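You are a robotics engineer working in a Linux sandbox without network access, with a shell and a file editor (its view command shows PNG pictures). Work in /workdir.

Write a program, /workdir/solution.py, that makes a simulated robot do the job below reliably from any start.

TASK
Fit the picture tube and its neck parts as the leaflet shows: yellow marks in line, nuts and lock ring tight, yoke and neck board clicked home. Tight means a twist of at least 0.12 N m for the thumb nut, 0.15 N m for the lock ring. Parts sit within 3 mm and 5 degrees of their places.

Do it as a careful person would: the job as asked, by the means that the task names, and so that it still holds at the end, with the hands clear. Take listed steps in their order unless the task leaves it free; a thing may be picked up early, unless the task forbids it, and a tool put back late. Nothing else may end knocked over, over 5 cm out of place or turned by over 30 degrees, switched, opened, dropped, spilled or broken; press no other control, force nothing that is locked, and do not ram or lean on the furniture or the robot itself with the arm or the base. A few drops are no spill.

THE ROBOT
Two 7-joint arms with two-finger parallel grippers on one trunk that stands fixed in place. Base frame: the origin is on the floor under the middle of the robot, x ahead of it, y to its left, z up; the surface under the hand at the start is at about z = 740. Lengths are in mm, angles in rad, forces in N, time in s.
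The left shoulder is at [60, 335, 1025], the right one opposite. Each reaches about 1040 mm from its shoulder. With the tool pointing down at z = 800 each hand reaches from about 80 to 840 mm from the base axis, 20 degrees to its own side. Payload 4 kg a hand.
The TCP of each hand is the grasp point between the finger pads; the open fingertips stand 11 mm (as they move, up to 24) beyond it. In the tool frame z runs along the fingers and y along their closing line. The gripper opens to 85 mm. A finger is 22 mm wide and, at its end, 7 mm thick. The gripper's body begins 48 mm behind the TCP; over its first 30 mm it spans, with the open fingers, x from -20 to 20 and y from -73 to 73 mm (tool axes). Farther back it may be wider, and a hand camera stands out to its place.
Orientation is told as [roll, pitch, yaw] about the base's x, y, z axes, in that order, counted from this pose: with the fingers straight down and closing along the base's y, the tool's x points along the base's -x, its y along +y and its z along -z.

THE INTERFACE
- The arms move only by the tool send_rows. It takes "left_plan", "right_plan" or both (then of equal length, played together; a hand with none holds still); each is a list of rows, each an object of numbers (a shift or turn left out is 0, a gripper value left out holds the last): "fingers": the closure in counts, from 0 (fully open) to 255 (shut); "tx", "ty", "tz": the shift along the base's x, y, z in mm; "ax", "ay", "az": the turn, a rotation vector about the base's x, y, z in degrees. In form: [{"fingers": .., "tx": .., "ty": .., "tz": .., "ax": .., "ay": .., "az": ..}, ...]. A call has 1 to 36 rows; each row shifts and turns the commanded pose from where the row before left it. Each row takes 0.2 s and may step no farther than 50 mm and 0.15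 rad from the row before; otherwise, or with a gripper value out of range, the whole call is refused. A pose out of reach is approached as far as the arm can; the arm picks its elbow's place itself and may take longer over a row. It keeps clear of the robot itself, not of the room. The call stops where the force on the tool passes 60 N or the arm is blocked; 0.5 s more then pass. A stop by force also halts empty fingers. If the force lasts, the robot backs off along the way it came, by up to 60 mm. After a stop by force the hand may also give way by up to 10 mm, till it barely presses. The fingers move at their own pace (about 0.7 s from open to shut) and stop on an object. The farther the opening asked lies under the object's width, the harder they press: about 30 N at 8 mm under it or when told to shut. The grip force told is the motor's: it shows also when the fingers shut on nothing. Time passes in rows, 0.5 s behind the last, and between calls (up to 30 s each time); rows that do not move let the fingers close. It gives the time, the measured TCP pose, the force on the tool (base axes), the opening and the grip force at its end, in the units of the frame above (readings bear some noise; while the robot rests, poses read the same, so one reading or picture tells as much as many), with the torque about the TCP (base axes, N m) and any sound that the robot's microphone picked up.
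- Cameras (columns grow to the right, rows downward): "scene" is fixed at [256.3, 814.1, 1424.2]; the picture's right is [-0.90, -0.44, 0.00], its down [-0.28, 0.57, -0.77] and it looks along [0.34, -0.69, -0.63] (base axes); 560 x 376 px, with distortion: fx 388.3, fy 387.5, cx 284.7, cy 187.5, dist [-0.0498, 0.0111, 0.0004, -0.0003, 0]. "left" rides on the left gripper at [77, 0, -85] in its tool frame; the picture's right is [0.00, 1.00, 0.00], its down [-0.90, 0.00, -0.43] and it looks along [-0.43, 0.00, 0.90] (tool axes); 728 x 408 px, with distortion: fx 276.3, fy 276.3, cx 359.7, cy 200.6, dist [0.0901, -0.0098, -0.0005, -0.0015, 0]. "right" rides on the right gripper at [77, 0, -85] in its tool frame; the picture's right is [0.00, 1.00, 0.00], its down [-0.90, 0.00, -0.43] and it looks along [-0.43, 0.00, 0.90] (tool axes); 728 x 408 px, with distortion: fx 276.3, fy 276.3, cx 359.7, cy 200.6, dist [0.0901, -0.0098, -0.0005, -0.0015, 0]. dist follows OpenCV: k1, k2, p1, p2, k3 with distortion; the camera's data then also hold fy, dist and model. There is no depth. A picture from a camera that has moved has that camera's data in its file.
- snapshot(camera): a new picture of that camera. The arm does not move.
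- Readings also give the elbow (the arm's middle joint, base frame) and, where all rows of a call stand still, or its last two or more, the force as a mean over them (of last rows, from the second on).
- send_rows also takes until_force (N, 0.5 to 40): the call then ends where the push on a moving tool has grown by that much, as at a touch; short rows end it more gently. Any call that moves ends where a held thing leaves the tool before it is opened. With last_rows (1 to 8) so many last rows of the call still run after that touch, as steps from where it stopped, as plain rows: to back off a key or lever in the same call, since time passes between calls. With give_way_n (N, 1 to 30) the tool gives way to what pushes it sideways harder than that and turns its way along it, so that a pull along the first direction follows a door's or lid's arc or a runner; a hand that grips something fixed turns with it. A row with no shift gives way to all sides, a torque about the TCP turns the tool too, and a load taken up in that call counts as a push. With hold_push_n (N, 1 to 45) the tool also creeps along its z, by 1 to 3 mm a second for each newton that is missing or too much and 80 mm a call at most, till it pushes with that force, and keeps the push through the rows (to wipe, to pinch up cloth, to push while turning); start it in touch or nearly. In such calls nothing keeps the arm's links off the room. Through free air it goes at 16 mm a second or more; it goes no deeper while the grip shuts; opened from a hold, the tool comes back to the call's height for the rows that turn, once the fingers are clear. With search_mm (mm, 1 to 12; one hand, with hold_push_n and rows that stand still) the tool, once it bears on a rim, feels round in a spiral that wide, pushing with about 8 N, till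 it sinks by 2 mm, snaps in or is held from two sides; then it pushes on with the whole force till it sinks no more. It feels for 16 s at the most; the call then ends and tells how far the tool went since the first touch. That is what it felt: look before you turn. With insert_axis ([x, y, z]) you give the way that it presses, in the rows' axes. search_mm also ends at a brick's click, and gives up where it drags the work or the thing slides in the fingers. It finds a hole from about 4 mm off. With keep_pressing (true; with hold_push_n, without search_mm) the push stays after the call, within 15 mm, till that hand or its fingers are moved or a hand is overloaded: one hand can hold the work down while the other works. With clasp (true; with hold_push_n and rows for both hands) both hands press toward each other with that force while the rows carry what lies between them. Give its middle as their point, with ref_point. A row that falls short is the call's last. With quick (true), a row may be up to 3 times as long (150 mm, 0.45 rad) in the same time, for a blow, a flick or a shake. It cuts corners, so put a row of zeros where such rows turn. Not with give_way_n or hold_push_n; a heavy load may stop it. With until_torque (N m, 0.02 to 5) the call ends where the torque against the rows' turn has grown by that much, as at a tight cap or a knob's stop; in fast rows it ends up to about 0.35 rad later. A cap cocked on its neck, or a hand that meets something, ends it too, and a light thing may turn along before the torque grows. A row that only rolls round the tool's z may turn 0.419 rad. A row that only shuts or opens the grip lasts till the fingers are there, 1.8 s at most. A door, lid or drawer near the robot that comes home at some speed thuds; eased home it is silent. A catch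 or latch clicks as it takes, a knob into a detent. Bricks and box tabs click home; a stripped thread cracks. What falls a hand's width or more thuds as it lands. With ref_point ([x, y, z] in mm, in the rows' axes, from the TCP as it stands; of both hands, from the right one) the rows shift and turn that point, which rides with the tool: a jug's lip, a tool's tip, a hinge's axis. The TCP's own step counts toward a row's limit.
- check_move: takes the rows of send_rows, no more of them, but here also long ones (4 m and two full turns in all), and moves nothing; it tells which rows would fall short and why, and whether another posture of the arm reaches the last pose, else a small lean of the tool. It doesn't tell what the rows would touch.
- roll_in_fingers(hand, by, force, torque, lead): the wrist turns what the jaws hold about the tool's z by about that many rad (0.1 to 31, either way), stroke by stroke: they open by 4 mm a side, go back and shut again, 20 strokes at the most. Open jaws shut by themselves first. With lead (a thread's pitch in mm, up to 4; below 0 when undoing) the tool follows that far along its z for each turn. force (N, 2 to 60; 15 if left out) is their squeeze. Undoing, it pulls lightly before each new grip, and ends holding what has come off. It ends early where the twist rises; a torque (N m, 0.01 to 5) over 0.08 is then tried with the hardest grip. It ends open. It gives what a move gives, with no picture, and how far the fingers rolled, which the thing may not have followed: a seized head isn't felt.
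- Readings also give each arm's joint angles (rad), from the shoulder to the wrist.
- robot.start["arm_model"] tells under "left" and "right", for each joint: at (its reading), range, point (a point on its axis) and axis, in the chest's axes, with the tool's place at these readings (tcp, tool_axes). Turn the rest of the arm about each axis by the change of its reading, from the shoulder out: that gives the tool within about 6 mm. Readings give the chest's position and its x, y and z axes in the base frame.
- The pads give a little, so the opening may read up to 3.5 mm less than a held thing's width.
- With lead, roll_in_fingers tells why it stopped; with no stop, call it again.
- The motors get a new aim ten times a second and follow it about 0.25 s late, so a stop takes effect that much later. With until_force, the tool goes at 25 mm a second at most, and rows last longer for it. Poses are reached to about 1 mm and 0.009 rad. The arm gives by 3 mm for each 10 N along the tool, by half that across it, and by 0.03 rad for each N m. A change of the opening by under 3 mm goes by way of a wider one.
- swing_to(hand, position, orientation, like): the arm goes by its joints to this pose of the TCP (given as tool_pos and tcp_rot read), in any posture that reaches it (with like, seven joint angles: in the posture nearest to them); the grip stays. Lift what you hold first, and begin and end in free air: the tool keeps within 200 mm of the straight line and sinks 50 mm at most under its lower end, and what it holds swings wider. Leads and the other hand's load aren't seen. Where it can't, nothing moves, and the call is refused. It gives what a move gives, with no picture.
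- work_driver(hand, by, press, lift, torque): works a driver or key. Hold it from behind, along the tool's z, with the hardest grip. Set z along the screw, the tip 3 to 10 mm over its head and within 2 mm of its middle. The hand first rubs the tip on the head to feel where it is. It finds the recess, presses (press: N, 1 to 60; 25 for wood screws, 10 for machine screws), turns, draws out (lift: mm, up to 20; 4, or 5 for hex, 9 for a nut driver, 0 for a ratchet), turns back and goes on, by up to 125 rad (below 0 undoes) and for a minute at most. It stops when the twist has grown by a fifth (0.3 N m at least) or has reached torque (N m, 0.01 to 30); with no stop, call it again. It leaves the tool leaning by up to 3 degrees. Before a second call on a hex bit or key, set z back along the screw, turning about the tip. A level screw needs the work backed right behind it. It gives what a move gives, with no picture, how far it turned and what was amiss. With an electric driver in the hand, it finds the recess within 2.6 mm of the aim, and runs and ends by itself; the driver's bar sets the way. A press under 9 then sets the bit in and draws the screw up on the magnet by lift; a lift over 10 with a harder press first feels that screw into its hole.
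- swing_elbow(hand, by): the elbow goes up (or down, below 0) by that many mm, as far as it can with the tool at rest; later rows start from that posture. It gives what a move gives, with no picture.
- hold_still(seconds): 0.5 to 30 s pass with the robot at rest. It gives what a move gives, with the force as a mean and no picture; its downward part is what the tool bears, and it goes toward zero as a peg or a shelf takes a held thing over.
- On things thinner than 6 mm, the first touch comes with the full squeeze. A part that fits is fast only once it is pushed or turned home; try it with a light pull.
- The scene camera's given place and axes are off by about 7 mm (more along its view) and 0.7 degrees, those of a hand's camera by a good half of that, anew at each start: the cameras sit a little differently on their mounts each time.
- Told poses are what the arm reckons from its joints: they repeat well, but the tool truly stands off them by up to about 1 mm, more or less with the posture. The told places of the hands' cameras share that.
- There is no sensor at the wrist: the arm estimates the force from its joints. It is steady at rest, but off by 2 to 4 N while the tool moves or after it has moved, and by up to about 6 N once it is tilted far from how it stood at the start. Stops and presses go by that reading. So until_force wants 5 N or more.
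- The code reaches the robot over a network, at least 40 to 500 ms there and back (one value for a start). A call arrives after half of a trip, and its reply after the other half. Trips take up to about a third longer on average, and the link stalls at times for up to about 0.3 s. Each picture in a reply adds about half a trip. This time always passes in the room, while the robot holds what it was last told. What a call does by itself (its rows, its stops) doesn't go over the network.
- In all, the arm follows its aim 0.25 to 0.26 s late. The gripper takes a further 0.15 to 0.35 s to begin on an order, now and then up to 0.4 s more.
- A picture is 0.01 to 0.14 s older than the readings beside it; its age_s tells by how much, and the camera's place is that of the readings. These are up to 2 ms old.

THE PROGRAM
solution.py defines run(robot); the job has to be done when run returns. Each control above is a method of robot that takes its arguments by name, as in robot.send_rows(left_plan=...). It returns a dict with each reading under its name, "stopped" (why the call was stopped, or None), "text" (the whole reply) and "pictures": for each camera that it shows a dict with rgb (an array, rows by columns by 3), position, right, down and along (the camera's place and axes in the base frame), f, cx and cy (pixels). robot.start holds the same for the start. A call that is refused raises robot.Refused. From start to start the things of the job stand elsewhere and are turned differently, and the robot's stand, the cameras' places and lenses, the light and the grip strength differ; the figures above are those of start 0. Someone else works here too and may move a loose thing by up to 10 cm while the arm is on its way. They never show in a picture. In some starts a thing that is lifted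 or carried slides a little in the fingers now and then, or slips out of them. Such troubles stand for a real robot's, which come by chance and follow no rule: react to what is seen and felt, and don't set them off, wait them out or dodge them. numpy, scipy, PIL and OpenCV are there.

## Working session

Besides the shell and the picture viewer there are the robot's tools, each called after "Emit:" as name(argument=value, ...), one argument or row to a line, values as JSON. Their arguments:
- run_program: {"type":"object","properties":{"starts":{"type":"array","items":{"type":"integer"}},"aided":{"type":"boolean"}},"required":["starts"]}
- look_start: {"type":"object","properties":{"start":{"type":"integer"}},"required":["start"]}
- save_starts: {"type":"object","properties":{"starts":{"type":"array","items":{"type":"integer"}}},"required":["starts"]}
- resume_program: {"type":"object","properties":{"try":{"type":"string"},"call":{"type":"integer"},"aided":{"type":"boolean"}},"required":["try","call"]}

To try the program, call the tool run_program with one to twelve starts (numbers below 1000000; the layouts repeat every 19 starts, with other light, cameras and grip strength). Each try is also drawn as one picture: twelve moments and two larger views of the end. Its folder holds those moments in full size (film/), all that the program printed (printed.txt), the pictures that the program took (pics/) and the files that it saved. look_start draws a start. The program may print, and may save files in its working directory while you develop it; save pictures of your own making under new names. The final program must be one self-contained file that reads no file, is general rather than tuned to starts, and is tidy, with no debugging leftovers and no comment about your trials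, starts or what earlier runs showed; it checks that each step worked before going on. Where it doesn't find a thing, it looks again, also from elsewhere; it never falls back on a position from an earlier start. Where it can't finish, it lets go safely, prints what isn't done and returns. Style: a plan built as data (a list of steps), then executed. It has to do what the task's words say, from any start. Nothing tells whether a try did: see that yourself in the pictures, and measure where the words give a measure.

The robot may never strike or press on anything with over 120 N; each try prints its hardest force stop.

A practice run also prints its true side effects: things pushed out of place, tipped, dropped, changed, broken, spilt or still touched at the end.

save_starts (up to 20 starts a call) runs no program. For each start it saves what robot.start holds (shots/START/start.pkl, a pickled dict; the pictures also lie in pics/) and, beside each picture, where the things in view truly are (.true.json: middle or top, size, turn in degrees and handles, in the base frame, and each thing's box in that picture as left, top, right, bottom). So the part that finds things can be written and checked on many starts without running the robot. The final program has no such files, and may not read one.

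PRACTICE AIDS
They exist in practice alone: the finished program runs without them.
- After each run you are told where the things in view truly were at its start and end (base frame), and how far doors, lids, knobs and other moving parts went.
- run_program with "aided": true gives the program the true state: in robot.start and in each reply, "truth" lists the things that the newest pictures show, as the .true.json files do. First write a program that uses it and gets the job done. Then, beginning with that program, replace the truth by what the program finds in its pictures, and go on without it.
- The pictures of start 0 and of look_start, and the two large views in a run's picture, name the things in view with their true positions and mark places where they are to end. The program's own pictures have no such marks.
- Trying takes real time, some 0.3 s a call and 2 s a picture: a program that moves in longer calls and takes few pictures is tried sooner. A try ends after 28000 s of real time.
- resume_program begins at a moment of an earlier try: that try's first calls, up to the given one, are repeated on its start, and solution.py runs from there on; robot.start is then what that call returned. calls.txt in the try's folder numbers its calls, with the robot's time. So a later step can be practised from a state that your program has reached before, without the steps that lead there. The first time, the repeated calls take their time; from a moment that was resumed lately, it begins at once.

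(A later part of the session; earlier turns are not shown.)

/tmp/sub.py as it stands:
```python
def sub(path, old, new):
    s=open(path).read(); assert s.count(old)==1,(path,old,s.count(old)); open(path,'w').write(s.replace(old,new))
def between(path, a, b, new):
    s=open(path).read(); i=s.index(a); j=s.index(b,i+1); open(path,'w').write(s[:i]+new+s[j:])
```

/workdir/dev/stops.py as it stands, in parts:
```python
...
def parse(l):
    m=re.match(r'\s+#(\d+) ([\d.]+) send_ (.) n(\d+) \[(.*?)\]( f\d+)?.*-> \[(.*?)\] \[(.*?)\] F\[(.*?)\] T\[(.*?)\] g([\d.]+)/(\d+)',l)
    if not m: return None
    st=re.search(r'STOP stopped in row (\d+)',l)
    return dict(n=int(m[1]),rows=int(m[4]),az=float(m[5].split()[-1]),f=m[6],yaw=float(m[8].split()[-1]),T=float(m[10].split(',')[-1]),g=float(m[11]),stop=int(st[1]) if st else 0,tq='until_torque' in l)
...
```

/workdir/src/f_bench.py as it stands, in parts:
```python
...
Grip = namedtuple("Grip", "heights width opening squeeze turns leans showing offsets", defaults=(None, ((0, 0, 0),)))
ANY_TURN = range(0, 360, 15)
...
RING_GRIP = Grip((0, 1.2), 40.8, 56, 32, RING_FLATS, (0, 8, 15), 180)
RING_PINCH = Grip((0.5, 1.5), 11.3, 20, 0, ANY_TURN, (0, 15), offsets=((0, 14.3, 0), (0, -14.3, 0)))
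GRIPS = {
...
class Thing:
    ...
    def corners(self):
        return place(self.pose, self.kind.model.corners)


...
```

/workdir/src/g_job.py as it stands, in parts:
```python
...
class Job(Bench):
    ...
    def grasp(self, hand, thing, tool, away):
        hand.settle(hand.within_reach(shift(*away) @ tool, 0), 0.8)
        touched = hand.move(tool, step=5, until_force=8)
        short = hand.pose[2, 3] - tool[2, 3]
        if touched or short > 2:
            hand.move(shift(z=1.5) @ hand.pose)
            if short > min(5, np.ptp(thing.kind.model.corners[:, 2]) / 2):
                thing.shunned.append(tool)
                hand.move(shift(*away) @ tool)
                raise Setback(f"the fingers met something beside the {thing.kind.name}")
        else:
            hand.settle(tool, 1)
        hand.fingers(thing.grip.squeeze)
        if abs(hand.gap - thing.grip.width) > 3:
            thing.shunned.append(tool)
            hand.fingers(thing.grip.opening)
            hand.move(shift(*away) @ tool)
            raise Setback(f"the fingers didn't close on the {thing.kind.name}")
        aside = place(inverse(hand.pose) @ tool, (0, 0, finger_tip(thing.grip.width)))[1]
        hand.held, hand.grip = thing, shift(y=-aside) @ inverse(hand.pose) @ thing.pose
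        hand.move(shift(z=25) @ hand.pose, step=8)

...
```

```bash
cd /workdir; awk '/STEP purple ring 2/{f=1} f{print} /STEP white ring 1/{exit}' runs/024_start4/log.txt | cut -c1-250 | grep -v 'choose' | head -60
```

```text
STEP purple ring 2 fit_part #293 t625
   #294 629.1 send_ r n8 [ -10.   -95.5 -116.3    0.1    1.3   37.4] f74  -> [511.7 -40.6 849.3] [   0.1   -0.5 -167.3] F[ 0.3 -0.7  1.7] T[0.24, 0.08, -0.1] g60.8/0 q[ 38  42   9  83  -7  56 -14]  
   sight @295 purple ring [510.9 -41.7 746.9] y-89.8 t0.0 | err [-1.1 -0.7 -0.1] dy0 truetilt 2 foot 744.0 moved [0.4 0.2] 0.73(c0.83 e0.76) 0.83(c0.89 e0.86) 0.75(c0.85 e0.77) 0.83(c0.89 e0.86) cpu2.6
   #296 635.8 send_ r n10 [-10.9  -6.9 -64.2  -0.   -0.6 -57.5] f194  -> [501.  -48.8 784.7] [  0.    0.2 135.1] F[ 0.1 -1.2  0.7] T[0.3, 0.05, 0.0] g20.8/0 q[ 46  47  23  90 -23  47 -59]  
   sight @297 purple ring [511.  -41.8 746.4] y-90.0 t0.0 | err [-1.  -0.8 -0.6] dy0 truetilt 2 foot 744.0 moved [0.6 0.2] 0.72(c0.83 e0.74) 0.79(c0.89 e0.78) 0.71(c0.84 e0.68) 0.74(c0.86 e0.71) cpu2.4
   grasp
   #298 639.5 send_ r n1 [-0.2  1.4 -0.2  0.   0.  -0. ]  -> [499.9 -46.9 783.6] [  0.    0.2 135.1] F[-0.2 -1.7  1.2] T[0.45, 0.11, 0.1] g20.8/0 q[ 46  47  23  90 -23  47 -60]  
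   #299 640.4 send_ r n1 [ 0.9 -0.5  0.9  0.   0.  -0. ]  -> [501.  -48.1 784.8] [  0.    0.2 135.1] F[-0.6 -0.1  1.6] T[0.12, 0.04, -0.03] g20.8/0 q[ 46  47  23  90 -22  47 -59]  
   #300 641.7 send_ r n3 [ -0.2   0.7 -14.6   0.    0.   -0. ] {'until_force': 8} -> [500.4 -47.5 770.3] [  0.1   0.2 135.1] F[ 1.  -0.5  1.1] T[0.1, 0.1, 0.0] g20.8/0 q[ 46  49  22  90 -23  46 -59]  
   #301 643.0 send_ r n1 [0 0 0 0 0 0] f255  -> [500.2 -47.4 770.1] [  0.    0.2 135.1] F[ 0.9 -0.1  1.6] T[0.0, 0.08, 0.01] g9.9/44 q[ 46  49  22  91 -23  45 -59]  
   #302 644.6 send_ r n4 [ 0.  0. 25.  0.  0. -0.]  -> [500.4 -46.9 794.9] [  0.    0.2 135.1] F[ 0.2 -0.6 -0.2] T[0.19, 0.11, -0.17] g9.9/44 q[ 47  46  23  90 -22  48 -60]  
   set_down
   #303 647.9 send_ r n12 [-186.8   97.1   -4.2    0.    -0.    30. ]  -> [313.2  49.2 791.5] [  0.    0.4 165.3] F[ 0.  -0.7  1.6] T[0.12, 0.0, 0.03] g9.9/44 q[ 67  40  16 104 -16  38 -57]  
   #304 650.9 send_ r n10 [  0.    0.  -29.7   0.    0.   -0. ] {'until_force': 6} -> [313.5  49.1 764.8] [ -0.4   0.4 165.4] F[-0.2  0.3  2.5] T[-0.06, -0.01, -0.01] g9.9/44 q[ 66  42  14 105 -17  34 -56] STOP stopped in row 10 (right hand): the for
   #305 652.2 send_ r n1 [0 0 0 0 0 0] f194  -> [312.9  49.3 764.9] [  0.1   0.5 165.4] F[-0.5 -1.1  0.5] T[0.26, 0.01, -0.09] g19.5/0 q[ 66  43  15 105 -17  35 -56]  
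   #306 653.1 send_ r n1 [ 0.   0.  18.5  0.   0.   0. ]  -> [313.   49.5 783.5] [  0.1   0.6 165.4] F[-0.1  0.5  0.8] T[0.03, -0.02, -0.02] g19.5/0 q[ 67  41  16 104 -16  37 -57]  
   #307 654.7 send_ r n4 [ 7.   9.6 60.8  0.2  0.5 10.7] f74  -> [320.1  59.2 844.5] [  0.   -0.1 176. ] F[-0.9 -0.3  0.4] T[0.05, 0.02, -0.05] g59.5/0 q[ 66  35  14  99 -11  47 -50]  
   sight @308 purple ring [250.8 119.  765.5] y-18.6 t68.0 | err [-75.2  22.  -61.5] dy30 truetilt 0 foot 825.0 moved [92.4 77.8] 0.50(c0.80 e0.27) 0.47(c0.70 e0.34) 0.61(c0.86 e0.43) 0.56(c0.82 e0.37) cpu7.2
   #309 667.1 send_ r n19 [ 149.9 -559.2  235.5    0.1   -0.1   92.1]  -> [ 469.5 -500.5 1079.3] [  0.1   0.  -91.7] F[0.4 0.2 0.4] T[-0.05, 0.0, -0.07] g59.5/0 q[-49  23 -41  77  15  85  98]  
   #310 672.0 send_ l n19 [-197.4 -406.5 -193.4   -0.3    0.1   99.5] f74  -> [272.1  94.5 886. ] [   0.1   -0.2 -168.6] F[-1.3 -1.7 -0.3] T[0.34, -0.34, 0.11] g60.5/0 q[ 38  16 -12 123   5  41 -64]  
   sight NOTSEEN @311 purple ring [250.8 119.  765.5] y-18.6 t68.0 | err [-272.2   69.   -98.5] dy50 truetilt 0 foot 862.0 moved [0. 0.]  cpu0.0
   seek
   #312 678.0 send_ l n24 [  26.9  -30.7  134.    -0.    -0.3 -150.2] f0  -> [ 300.4   63.2 1019.5] [ 0.   0.1 41.3] F[ 0.1 -0.3 -1. ] T[0.13, -0.23, -0.14] g84.5/0 q[ 25  11 -27 101   5  69  85]  
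   #314 683.9 send_ l n24 [ -1.4   0.6   0.5   0.2   0.  179.9] f0  -> [ 297.1   63.  1019.8] [  -0.1    0.1 -138.7] F[ 2.  -1.2 -0.4] T[0.39, 0.1, -0.07] g84.8/0 q[ 42   9  -7 102   1  69 -91]  
   #316 689.8 send_ l n23 [ 122.9   27.     0.2   -0.1    0.2 -165.7] f0  -> [ 419.7   90.3 1020.4] [ 0.3 -0.3 55.3] F[ 0.7 -0.8 -0.9] T[0.2, -0.19, 0.14] g84.8/0 q[ 15  21 -26  88  10  74  82]  
   #318 700.1 send_ l n28 [  0.3 179.7  -0.4  -0.3  -0.8 204.4] f0  -> [ 419.4  270.2 1019.8] [  -0.2    0.1 -100.1] F[ 0.4 -3.1 -0.3] T[0.63, -0.08, 0.11] g84.8/0 q[ 19  10  11 101  -2  70 -87]  
   #320 710.4 send_ l n30 [   0.6 -360.2    0.2   -0.4    0.1 -219.8] f0  -> [ 419.   -90.2 1019.5] [ 0.2  0.1 39.9] F[ 0.6  0.6 -0.1] T[0.07, -0.14, -0.05] g84.5/0 q[ 33  39 -36  61  22  86  76]  
   #322 723.9 send_ l n34 [  1.  540.2   0.5   0.4  -0.5 248. ] f0  -> [ 419.1  450.5 1019.8] [ -0.2  -0.1 -72.2] F[-0.3 -2.2 -1.1] T[0.52, -0.3, 0.11] g84.8/0 q[ -2  12  20  99  -4  70 -84]  
   #324 731.2 send_ l n30 [ 201.4 -352.2    0.2   -0.2   -0.4 -220.8] f0  -> [ 620.5   99.3 1020.1] [-0.1 -0.1 66.9] F[-1.3  1.3  0.2] T[-0.07, -0.41, -0.03] g84.8/0 q[ 13  46 -27  45  19  92  81]  
   #326 752.6 send_ l n27 [ 19.5 170.7  -0.1  -0.3   0.  196.7] f0  -> [ 639.1  269.6 1019.7] [  0.1   0.  -96.3] F[ 0.5 -2.8 -0.9] T[0.39, -0.22, 0.08] g84.5/0 q[ 12  40  15  54  -9  87 -84]  ['heard: thud']
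   #328 759.0 send_ l n25 [-169.1  230.4   60.3    0.2    0.1 -171.6]  -> [ 468.7  499.4 1080.5] [-0.2  0.4 91.9] F[ 0.1 -1.5 -0.4] T[0.15, -0.32, 0.12] g84.8/0 q[-34  19 -16  78   5  84 107]  
   #329 764.7 send_ r n25 [ -49.5  230.5  -59.3    0.2    0.1 -168.4] f0  -> [ 419.  -269.8 1019.8] [ -0.1   0.1 100. ] F[ 0.  -0.7  1.3] T[0.21, 0.08, 0.11] g84.8/0 q[-10  11 -24 100   5  69 -94]  
   #331 779.2 send_ r n26 [196.7 169.6   0.2  -0.1   0.3 192.7] f0  -> [ 616.4 -100.6 1020.1] [ -0.1   0.  -67.8] F[-1.   0.8  0.7] T[0.05, -0.14, -0.01] g84.8/0 q[  5  52 -57  46  42  97  70]  
   #333 799.9 send_ r n12 [-146.4 -399.4   59.9    0.    -0.1  -24.1]  -> [ 470.3 -499.9 1080.5] [  0.4   0.1 -91.6] F[ 0.5  0.5 -0.2] T[-0.08, 0.19, 0.08] g84.8/0 q[-61  31 -67  77  28  89  86]  
   #334 803.5 swing r n0 [0 0 0 0 0 0]  -> [ 470.3 -500.1 1080.3] [ -0.2   0.2 -91.7] F[ 1.2  0.5 -0.2] T[-0.01, 0.23, 0.01] g84.8/0 q[-27  19  -6  78   2  84 109]  
   #335 805.6 send_ l n6 [171.3 -49.4 -60.5   0.4   0.3   9.4] f0  -> [ 640.4  449.7 1020.7] [  0.3  -0.1 101.5] F[ 0.3 -0.2  0.8] T[-0.03, -0.19, -0.15] g84.8/0 q[-17  43 -13  50   9  89  86]  
   #337 808.3 send_ l n6 [-170.4   50.3   59.3   -0.1   -0.3   -9.5]  -> [ 469.5  500.4 1078.5] [-0.2 -0.1 91.9] F[ 0.7  0.4 -0.7] T[-0.06, -0.15, -0.09] g84.8/0 q[-34  19 -16  78   5  83 106]  
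   #338 810.9 send_ r n9 [169.7 230.1 -60.3  -0.2  -0.2   7.9] f0  -> [ 639.4 -269.4 1020.6] [  0.5  -0.3 -84. ] F[ 0.1 -0.4  1.3] T[0.13, 0.01, -0.01] g84.8/0 q[  1  40 -11  54   7  86  86]  
   #340 817.8 send_ r n28 [-219.4 -180.6   -0.6    1.2    0.1 -203.7] f0  -> [ 420.4 -449.9 1020.2] [-0.4 -0.1 72.1] F[1.  0.4 0.9] T[-0.02, 0.24, 0.12] g84.8/0 q[  8  12  32 100  -7  70 -81]  
   #342 824.1 send_ r n25 [219.6  -0.1  -0.2  -0.7   0.4 186.7] f0  -> [ 641.1 -449.9 1019. ] [   0.1    0.1 -100.9] F[-0.6 -0.4  1.2] T[0.11, -0.06, -0.07] g84.8/0 q[-14  42  -6  50   4  88  89]  
   #344 828.1 send_ r n13 [-221.1  539.9    1.    -0.2    0.1   60.2] f0  -> [ 420.2   90.2 1021.1] [ -0.3  -0.1 -41.1] F[ 0.4 -2.   1.1] T[0.29, 0.04, -0.03] g84.8/0 q[ 38  37 -24  61  15  85  80]  
   #346 835.7 send_ r n16 [  49.8 -590.2   58.9    0.2   -0.2  -50.8]  -> [ 470.2 -501.3 1079.7] [  0.2   0.3 -91.7] F[-0.5  0.8  1.2] T[0.0, 0.04, 0.02] g84.8/0 q[-23  18   0  78  -1  83 111]  
   #347 838.0 send_ l n8 [ -49.5 -230.4  -58.5   -0.1    0.2  -12.2] f0  -> [ 420.5  269.5 1021.2] [ 0.   0.1 79.5] F[1.  0.  0.7] T[0.06, -0.17, 0.0] g84.8/0 q[-13  12 -27 100   5  70  85]  
   #349 843.4 send_ l n20 [  -0.5 -359.5   -1.2    0.1    0.1  140.6] f0  -> [ 420.8  -89.2 1019.5] [   0.    -0.1 -139.7] F[ 0.1  1.1 -0.5] T[-0.19, -0.18, 0.18] g84.8/0 q[ 47  35  -5  62   3  83 -91]  
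   #351 849.6 send_ l n15 [  -0.8  539.2    0.5   -0.    -0.2 -112.5] f0  -> [ 418.9  449.8 1019.3] [  0.3   0.3 107.6] F[ 0.6 -0.9 -1.5] T[0.05, -0.04, 0.21] g84.8/0 q[-66  23 -65  97  22  74  68]  
   #353 854.7 send_ l n19 [ 201.6 -351.5    0.7    0.6    0.3  139.4] f0  -> [ 620.4   97.5 1019. ] [  -0.3   -0.3 -113. ] F[-0.5  0.1  0.4] T[0.04, -0.1, -0.02] g84.8/0 q[ 15  46 -21  45  14  92 -96]  
   #355 871.9 send_ l n22 [  19.6  172.5    1.    -0.5   -0.6 -163.4] f0  -> [ 640.7  269.8 1018.9] [ 0.   0.3 83.9] F[ 0.1 -2.4 -1.1] T[0.31, -0.15, 0.09] g84.8/0 q[-14  49 -55  52  38  94  70]  
   #357 875.8 send_ l n9 [-170.7  230.2   61.1    0.3   -0.     8.2]  -> [ 470.3  499.9 1080.7] [ 0.2 -0.1 91.8] F[-0.2 -0.8 -0.8] T[0.18, -0.47, -0.09] g84.8/0 q[-60  31 -65  76  28  90  86]  
   #358 879.5 swing l n0 [0 0 0 0 0 0]  -> [ 470.9  499.2 1079.8] [ 0.2 -0.2 91.9] F[-1.  -0.8 -1.3] T[0.1, -0.4, -0.05] g84.8/0 q[-27  19  -6  78   2  84 109]  
   #359 881.8 send_ r n8 [-50.2 231.3 -59.7  -0.3   0.2  11.6] f0  -> [ 419.8 -269.1 1020. ] [  0.   -0.3 -80.1] F[-0.4 -1.7  0.3] T[0.35, 0.06, 0.03] g84.8/0 q[ -1  10 -13 100   3  69  88]  
   #361 887.8 send_ r n23 [ 195.9  168.9    0.     0.4   -0.4 -167.2] f0  -> [ 615.5 -101.9 1020.4] [  0.4   0.2 112.7] F[-0.6 -0.4  0.8] T[0.16, -0.14, 0.11] g84.8/0 q[ 29  43  18  47 -12  91 -83]  
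   #363 895.2 send_ r n23 [-145.5 -398.1   59.6    0.7    0.2  155.4]  -> [ 469.9 -501.3 1080.3] [ -0.3   0.2 -91.9] F[ 0.5 -0.1  0.4] T[-0.04, 0.09, -0.06] g84.8/0 q[-27  19  -6  78   2  84 109]  
   #364 902.4 send_ l n28 [169.1 -49.2 -59.8   0.1  -0.5 189.4] f0  -> [ 639.2  451.2 1020.4] [ -0.3   0.3 -78.8] F[ 1.  -1.1 -1.8] T[0.27, -0.12, -0.03] g84.8/0 q[  0  43  28  51 -19  90 -79]  
   #366 909.3 send_ l n28 [-169.2   48.8   59.6   -0.8    0.  -189.2]  -> [ 469.9  500.1 1079.5] [ 0.1 -0.2 91.9] F[ 2.5 -1.2 -0.1] T[0.4, 0.21, -0.01] g84.5/0 q[-28  19  -7  78   3  84 109]  
   #367 915.1 send_ r n25 [ 170.1  231.3  -60.3   -0.6   -0.  -171.9] f0  -> [ 640.7 -268.  1020.1] [-0.1 -0.2 96.2] F[-0.5 -0.8  0.6] T[0.26, 0.02, -0.06] g84.8/0 q[ 17  41  25  54 -16  88 -80]  
   #369 920.6 send_ r n21 [-220.7 -182.    -0.1   -0.3   -0.2  156.1] f0  -> [ 420.8 -451.9 1020. ] [   0.     0.1 -107.6] F[0.1 0.4 0.2] T[0.09, 0.05, -0.03] g84.8/0 q[-20  12  -2  98   0  70  91]  
   #371 926.8 send_ r n24 [ 219.2    1.9    0.    -0.1    0.2 -173.7] f0  -> [ 638.8 -449.3 1019.2] [ 0.1 -0.1 78.7] F[0.1 0.3 0.2] T[-0.02, 0.1, -0.06] g84.8/0 q[  1  43  32  52 -21  90 -78]  
   seek SETBACK no purple ring was found @372 0.00(c0.00 e0.00) 0.00(c0.00 e0.00) 0.00(c0.00 e0.00) 0.00(c0.00 e0.00) (np.float64(0.0), 0)
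   seek
   #373 932.1 send_ r n16 [-388.   568.3    0.8   -0.1   -0.2   78. ] f0  -> [ 250.5  118.6 1020.5] [  0.    0.1 156.4] F[-0.4 -0.2  0.1] T[0.01, -0.07, -0.03] g84.8/0 q[ 69  26   4  78  -2  76 -89]  
```

```bash
cd /workdir; cp -r src /tmp/src_backup2; cat > /tmp/e1.py <<'E'
exec(open('/tmp/sub.py').read())
sub('src/f_bench.py', 'RING_PINCH = Grip((0.5, 1.5), 11.3, 20, 0, ANY_TURN,', 'RING_PINCH = Grip((1, 2), 11, 20, 7, ANY_TURN,')
sub('src/g_job.py', 'if short > min(5, np.ptp(thing.kind.model.corners[:, 2]) / 2):', 'if short > min(5, 0.7 * np.ptp(thing.kind.model.corners[:, 2])):')
E
python3 /tmp/e1.py; python3 dev/build.py dev/hook.py; python3 -c "import ast;ast.parse(open('solution.py').read())"
```

```text
(no output)
```

Emit:
run_program(
  starts=[91,80,81,87],
  aided=true,
)

```text
start 91: the program ran to its end; ended at 1243 s after 503 calls; force stops 0; side effects: none; picture: runs/025_start91/film.png
truly, at the start (base frame, mm): television front middle [650.0, 60.0, 760.0], turned -90.0 degrees; picture tube middle [651.0, 340.0, 846.0], turned -84.0 degrees; purple magnet ring middle [539.0, -164.0, 758.0], turned 80.0 degrees; purple magnet ring middle [597.0, -263.0, 758.0], turned -100.0 degrees; white magnet ring middle [478.0, -164.0, 758.0], turned 92.0 degrees; white magnet ring middle [538.0, -263.0, 758.0], turned -88.0 degrees; green magnet ring middle [479.0, -263.0, 758.0], turned -76.0 degrees; green magnet ring middle [597.0, -164.0, 758.0], turned 104.0 degrees; thumb nut middle [535.0, 471.0, 749.0], turned -25.0 degrees; thumb nut middle [549.0, 380.0, 757.0], turned 115.0 degrees; thumb nut middle [791.0, 105.0, 749.0], turned 50.0 degrees; thumb nut middle [510.0, 194.0, 749.0], turned -90.0 degrees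; deflection yoke middle [805.0, -44.0, 777.0], turned -115.0 degrees; lock ring middle [717.0, -130.0, 754.0], turned -18.0 degrees; neck board middle [519.0, -63.0, 754.0], turned 165.0 degrees; tube board middle [601.0, 335.0, 747.0], turned -84.0 degrees
truly, at the end (base frame, mm): television front middle [641.0, 105.0, 760.0], turned -91.0 degrees; picture tube middle [641.0, 129.0, 839.0], turned -91.0 degrees; purple magnet ring middle [643.0, 125.0, 864.0], turned -60.0 degrees; purple magnet ring middle [645.0, 129.0, 868.0], turned -9.0 degrees; white magnet ring middle [644.0, 134.0, 896.0], turned 49.0 degrees; white magnet ring middle [538.0, -263.0, 758.0], turned -88.0 degrees; green magnet ring middle [479.0, -263.0, 758.0], turned -76.0 degrees; green magnet ring middle [597.0, -164.0, 758.0], turned 104.0 degrees; thumb nut middle [706.0, 209.0, 777.0], turned -82.0 degrees; thumb nut middle [576.0, 51.0, 777.0], turned 41.0 degrees; thumb nut middle [704.0, 49.0, 777.0], turned 28.0 degrees; thumb nut middle [578.0, 211.0, 777.0], turned -111.0 degrees; deflection yoke middle [641.0, 129.0, 863.0], turned -90.0 degrees; lock ring middle [717.0, -130.0, 754.0], turned -18.0 degrees; neck board middle [519.0, -63.0, 754.0], turned 165.0 degrees; pilot bulb middle [700.0, 560.0, 765.0], turned -90.0 degrees
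nut 1: the front isn't where it was
purple ring 2: the purple ring didn't go home
white ring 1: the front isn't where it was
white ring 1: the front isn't where it was
white ring 1: the front isn't where it was
white ring 1: the front isn't where it was
white ring 1: the front isn't where it was
white ring 1: the front isn't where it was
Not done: white ring 1 (fit_part), white ring 2 (fit_part), green ring 1 (fit_part), green ring 2 (fit_part), lock ring (fit_part), lock ring (tighten), neck board (fit_part)
calls 503 time 1242.9 cpu 64

start 80: the program ran to its end; ended at 1126 s after 479 calls; force stops 0; side effects: none; picture: runs/025_start80/film.png
truly, at the start (base frame, mm): television front middle [520.0, 30.0, 760.0], turned -89.0 degrees; picture tube middle [572.0, 307.0, 846.0], turned -78.0 degrees; purple magnet ring middle [387.0, -216.0, 758.0], turned 83.0 degrees; purple magnet ring middle [451.0, -312.0, 758.0], turned -97.0 degrees; white magnet ring middle [326.0, -220.0, 758.0], turned 95.0 degrees; white magnet ring middle [392.0, -315.0, 758.0], turned -85.0 degrees; green magnet ring middle [333.0, -319.0, 758.0], turned -73.0 degrees; green magnet ring middle [445.0, -213.0, 758.0], turned 107.0 degrees; thumb nut middle [321.0, 295.0, 749.0], turned 8.0 degrees; thumb nut middle [367.0, 124.0, 749.0], turned -51.0 degrees; thumb nut middle [392.0, 30.0, 749.0], turned 24.0 degrees; thumb nut middle [420.0, 210.0, 757.0], turned -32.0 degrees; deflection yoke middle [546.0, -216.0, 785.0], turned -14.0 degrees; lock ring middle [652.0, -46.0, 746.0], turned 42.0 degrees; neck board middle [581.0, -337.0, 762.0], turned 28.0 degrees; red loom middle [570.0, -536.0, 743.0]
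truly, at the end (base frame, mm): television front middle [519.0, 30.0, 760.0], turned -89.0 degrees; picture tube middle [519.0, 56.0, 839.0], turned -89.0 degrees; purple magnet ring middle [520.0, 52.0, 864.0], turned -69.0 degrees; white magnet ring middle [522.0, 60.0, 872.0], turned 51.0 degrees; green magnet ring middle [516.0, 52.0, 884.0], turned -128.0 degrees; green magnet ring middle [514.0, 57.0, 880.0], turned 171.0 degrees; thumb nut middle [581.0, 137.0, 777.0], turned -38.0 degrees; thumb nut middle [453.0, 134.0, 777.0], turned -78.0 degrees; thumb nut middle [584.0, -23.0, 777.0], turned -8.0 degrees; thumb nut middle [456.0, -26.0, 777.0], turned -96.0 degrees; deflection yoke middle [519.0, 56.0, 863.0], turned -88.0 degrees; lock ring middle [519.0, 56.0, 892.0], turned 48.0 degrees; neck board middle [519.0, 56.0, 936.0], turned -88.0 degrees; pilot bulb middle [550.0, 510.0, 765.0], turned -90.0 degrees; control knob middle [595.0, 510.0, 756.0], turned -40.0 degrees; control knob middle [597.0, 555.0, 756.0], turned -125.0 degrees
Done.
calls 479 time 1125.6 cpu 101

start 81: the program ran to its end; ended at 1274 s after 494 calls; force stops 0; side effects: none; picture: runs/025_start81/film.png
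truly, at the start (base frame, mm): television front middle [568.0, -23.0, 760.0], turned 83.0 degrees; picture tube middle [586.0, 323.0, 844.0], turned -18.0 degrees; purple magnet ring middle [445.0, -252.0, 758.0], turned 79.0 degrees; purple magnet ring middle [502.0, -351.0, 758.0], turned -101.0 degrees; white magnet ring middle [384.0, -251.0, 758.0], turned 91.0 degrees; white magnet ring middle [443.0, -351.0, 758.0], turned -89.0 degrees; green magnet ring middle [384.0, -350.0, 758.0], turned -77.0 degrees; green magnet ring middle [503.0, -253.0, 758.0], turned 103.0 degrees; thumb nut middle [420.0, 42.0, 749.0], turned -27.0 degrees; thumb nut middle [433.0, 99.0, 749.0], turned 166.0 degrees; thumb nut middle [410.0, -17.0, 749.0], turned 99.0 degrees; thumb nut middle [440.0, 373.0, 749.0], turned -95.0 degrees; deflection yoke middle [590.0, -223.0, 785.0], turned -31.0 degrees; lock ring middle [708.0, -77.0, 746.0], turned -106.0 degrees; neck board middle [546.0, -441.0, 754.0], turned -47.0 degrees; ring board middle [514.0, -302.0, 749.0], turned -91.0 degrees
truly, at the end (base frame, mm): television front middle [567.0, -21.0, 760.0], turned 83.0 degrees; picture tube middle [565.0, -46.0, 839.0], turned 83.0 degrees; purple magnet ring middle [565.0, -42.0, 864.0], turned 102.0 degrees; purple magnet ring middle [560.0, -45.0, 868.0], turned 165.0 degrees; white magnet ring middle [562.0, -49.0, 872.0], turned -139.0 degrees; white magnet ring middle [566.0, -50.0, 876.0], turned -77.0 degrees; green magnet ring middle [569.0, -44.0, 884.0], turned 41.0 degrees; green magnet ring middle [569.0, -48.0, 880.0], turned -15.0 degrees; thumb nut middle [619.0, -133.0, 777.0], turned -84.0 degrees; thumb nut middle [637.0, 26.0, 777.0], turned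 102.0 degrees; thumb nut middle [510.0, 41.0, 777.0], turned 68.0 degrees; thumb nut middle [491.0, -118.0, 777.0], turned 178.0 degrees; deflection yoke middle [565.0, -46.0, 863.0], turned 84.0 degrees; lock ring middle [565.0, -46.0, 892.0], turned -113.0 degrees; neck board middle [565.0, -46.0, 936.0], turned 83.0 degrees; pilot bulb middle [600.0, 460.0, 765.0], turned -90.0 degrees
green ring 2: the green ring slipped from the fingers
Done.
calls 494 time 1274.3 cpu 105

start 87: the program ran to its end; ended at 1338 s after 544 calls; force stops 0; side effects: none; picture: runs/025_start87/film.png
truly, at the start (base frame, mm): television front middle [617.0, -40.0, 760.0], turned 113.0 degrees; picture tube middle [680.0, 283.0, 846.0], turned 20.0 degrees; purple magnet ring middle [491.0, -256.0, 758.0], turned 80.0 degrees; purple magnet ring middle [549.0, -354.0, 758.0], turned -100.0 degrees; white magnet ring middle [430.0, -256.0, 758.0], turned 92.0 degrees; white magnet ring middle [490.0, -354.0, 758.0], turned -88.0 degrees; green magnet ring middle [431.0, -354.0, 758.0], turned -76.0 degrees; green magnet ring middle [549.0, -256.0, 758.0], turned 104.0 degrees; thumb nut middle [459.0, 252.0, 747.0], turned 95.0 degrees; thumb nut middle [543.0, 316.0, 757.0], turned 56.0 degrees; thumb nut middle [432.0, 368.0, 749.0], turned 92.0 degrees; thumb nut middle [424.0, 25.0, 749.0], turned -98.0 degrees; deflection yoke middle [537.0, -468.0, 777.0], turned 92.0 degrees; lock ring middle [400.0, -182.0, 746.0], turned 116.0 degrees; neck board middle [682.0, -418.0, 754.0], turned -129.0 degrees; ring board middle [560.0, -305.0, 749.0], turned -90.0 degrees
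truly, at the end (base frame, mm): television front middle [616.0, -37.0, 760.0], turned 112.0 degrees; picture tube middle [627.0, -61.0, 839.0], turned 113.0 degrees; purple magnet ring middle [624.0, -57.0, 864.0], turned 132.0 degrees; purple magnet ring middle [622.0, -61.0, 868.0], turned -168.0 degrees; white magnet ring middle [461.0, -231.0, 750.0], turned 85.0 degrees; white magnet ring middle [626.0, -65.0, 872.0], turned -108.0 degrees; green magnet ring middle [431.0, -354.0, 758.0], turned -76.0 degrees; green magnet ring middle [549.0, -256.0, 758.0], turned 104.0 degrees; thumb nut middle [715.0, -110.0, 777.0], turned 155.0 degrees; thumb nut middle [654.0, 38.0, 777.0], turned 11.0 degrees; thumb nut middle [597.0, -159.0, 777.0], turned 59.0 degrees; thumb nut middle [536.0, -11.0, 777.0], turned -119.0 degrees; deflection yoke middle [627.0, -61.0, 863.0], turned 113.0 degrees; lock ring middle [400.0, -182.0, 746.0], turned 116.0 degrees; neck board middle [682.0, -418.0, 754.0], turned -129.0 degrees; pilot bulb middle [650.0, 460.0, 765.0], turned -90.0 degrees
nut 4: the nut doesn't sit in its place
white ring 1: the white ring slipped from the fingers
white ring 1: the fingers met something beside the white ring
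white ring 1: the fingers met something beside the white ring
white ring 2: the fingers met something beside the white ring
white ring 2: the fingers met something beside the white ring
white ring 2: the fingers met something beside the white ring
white ring 2: the fingers met something beside the white ring
white ring 2: no hand can get at the white ring
white ring 2: the fingers met something beside the white ring
Not done: white ring 2 (fit_part), green ring 1 (fit_part), green ring 2 (fit_part), lock ring (fit_part), lock ring (tighten), neck board (fit_part)
calls 544 time 1338.1 cpu 95
```

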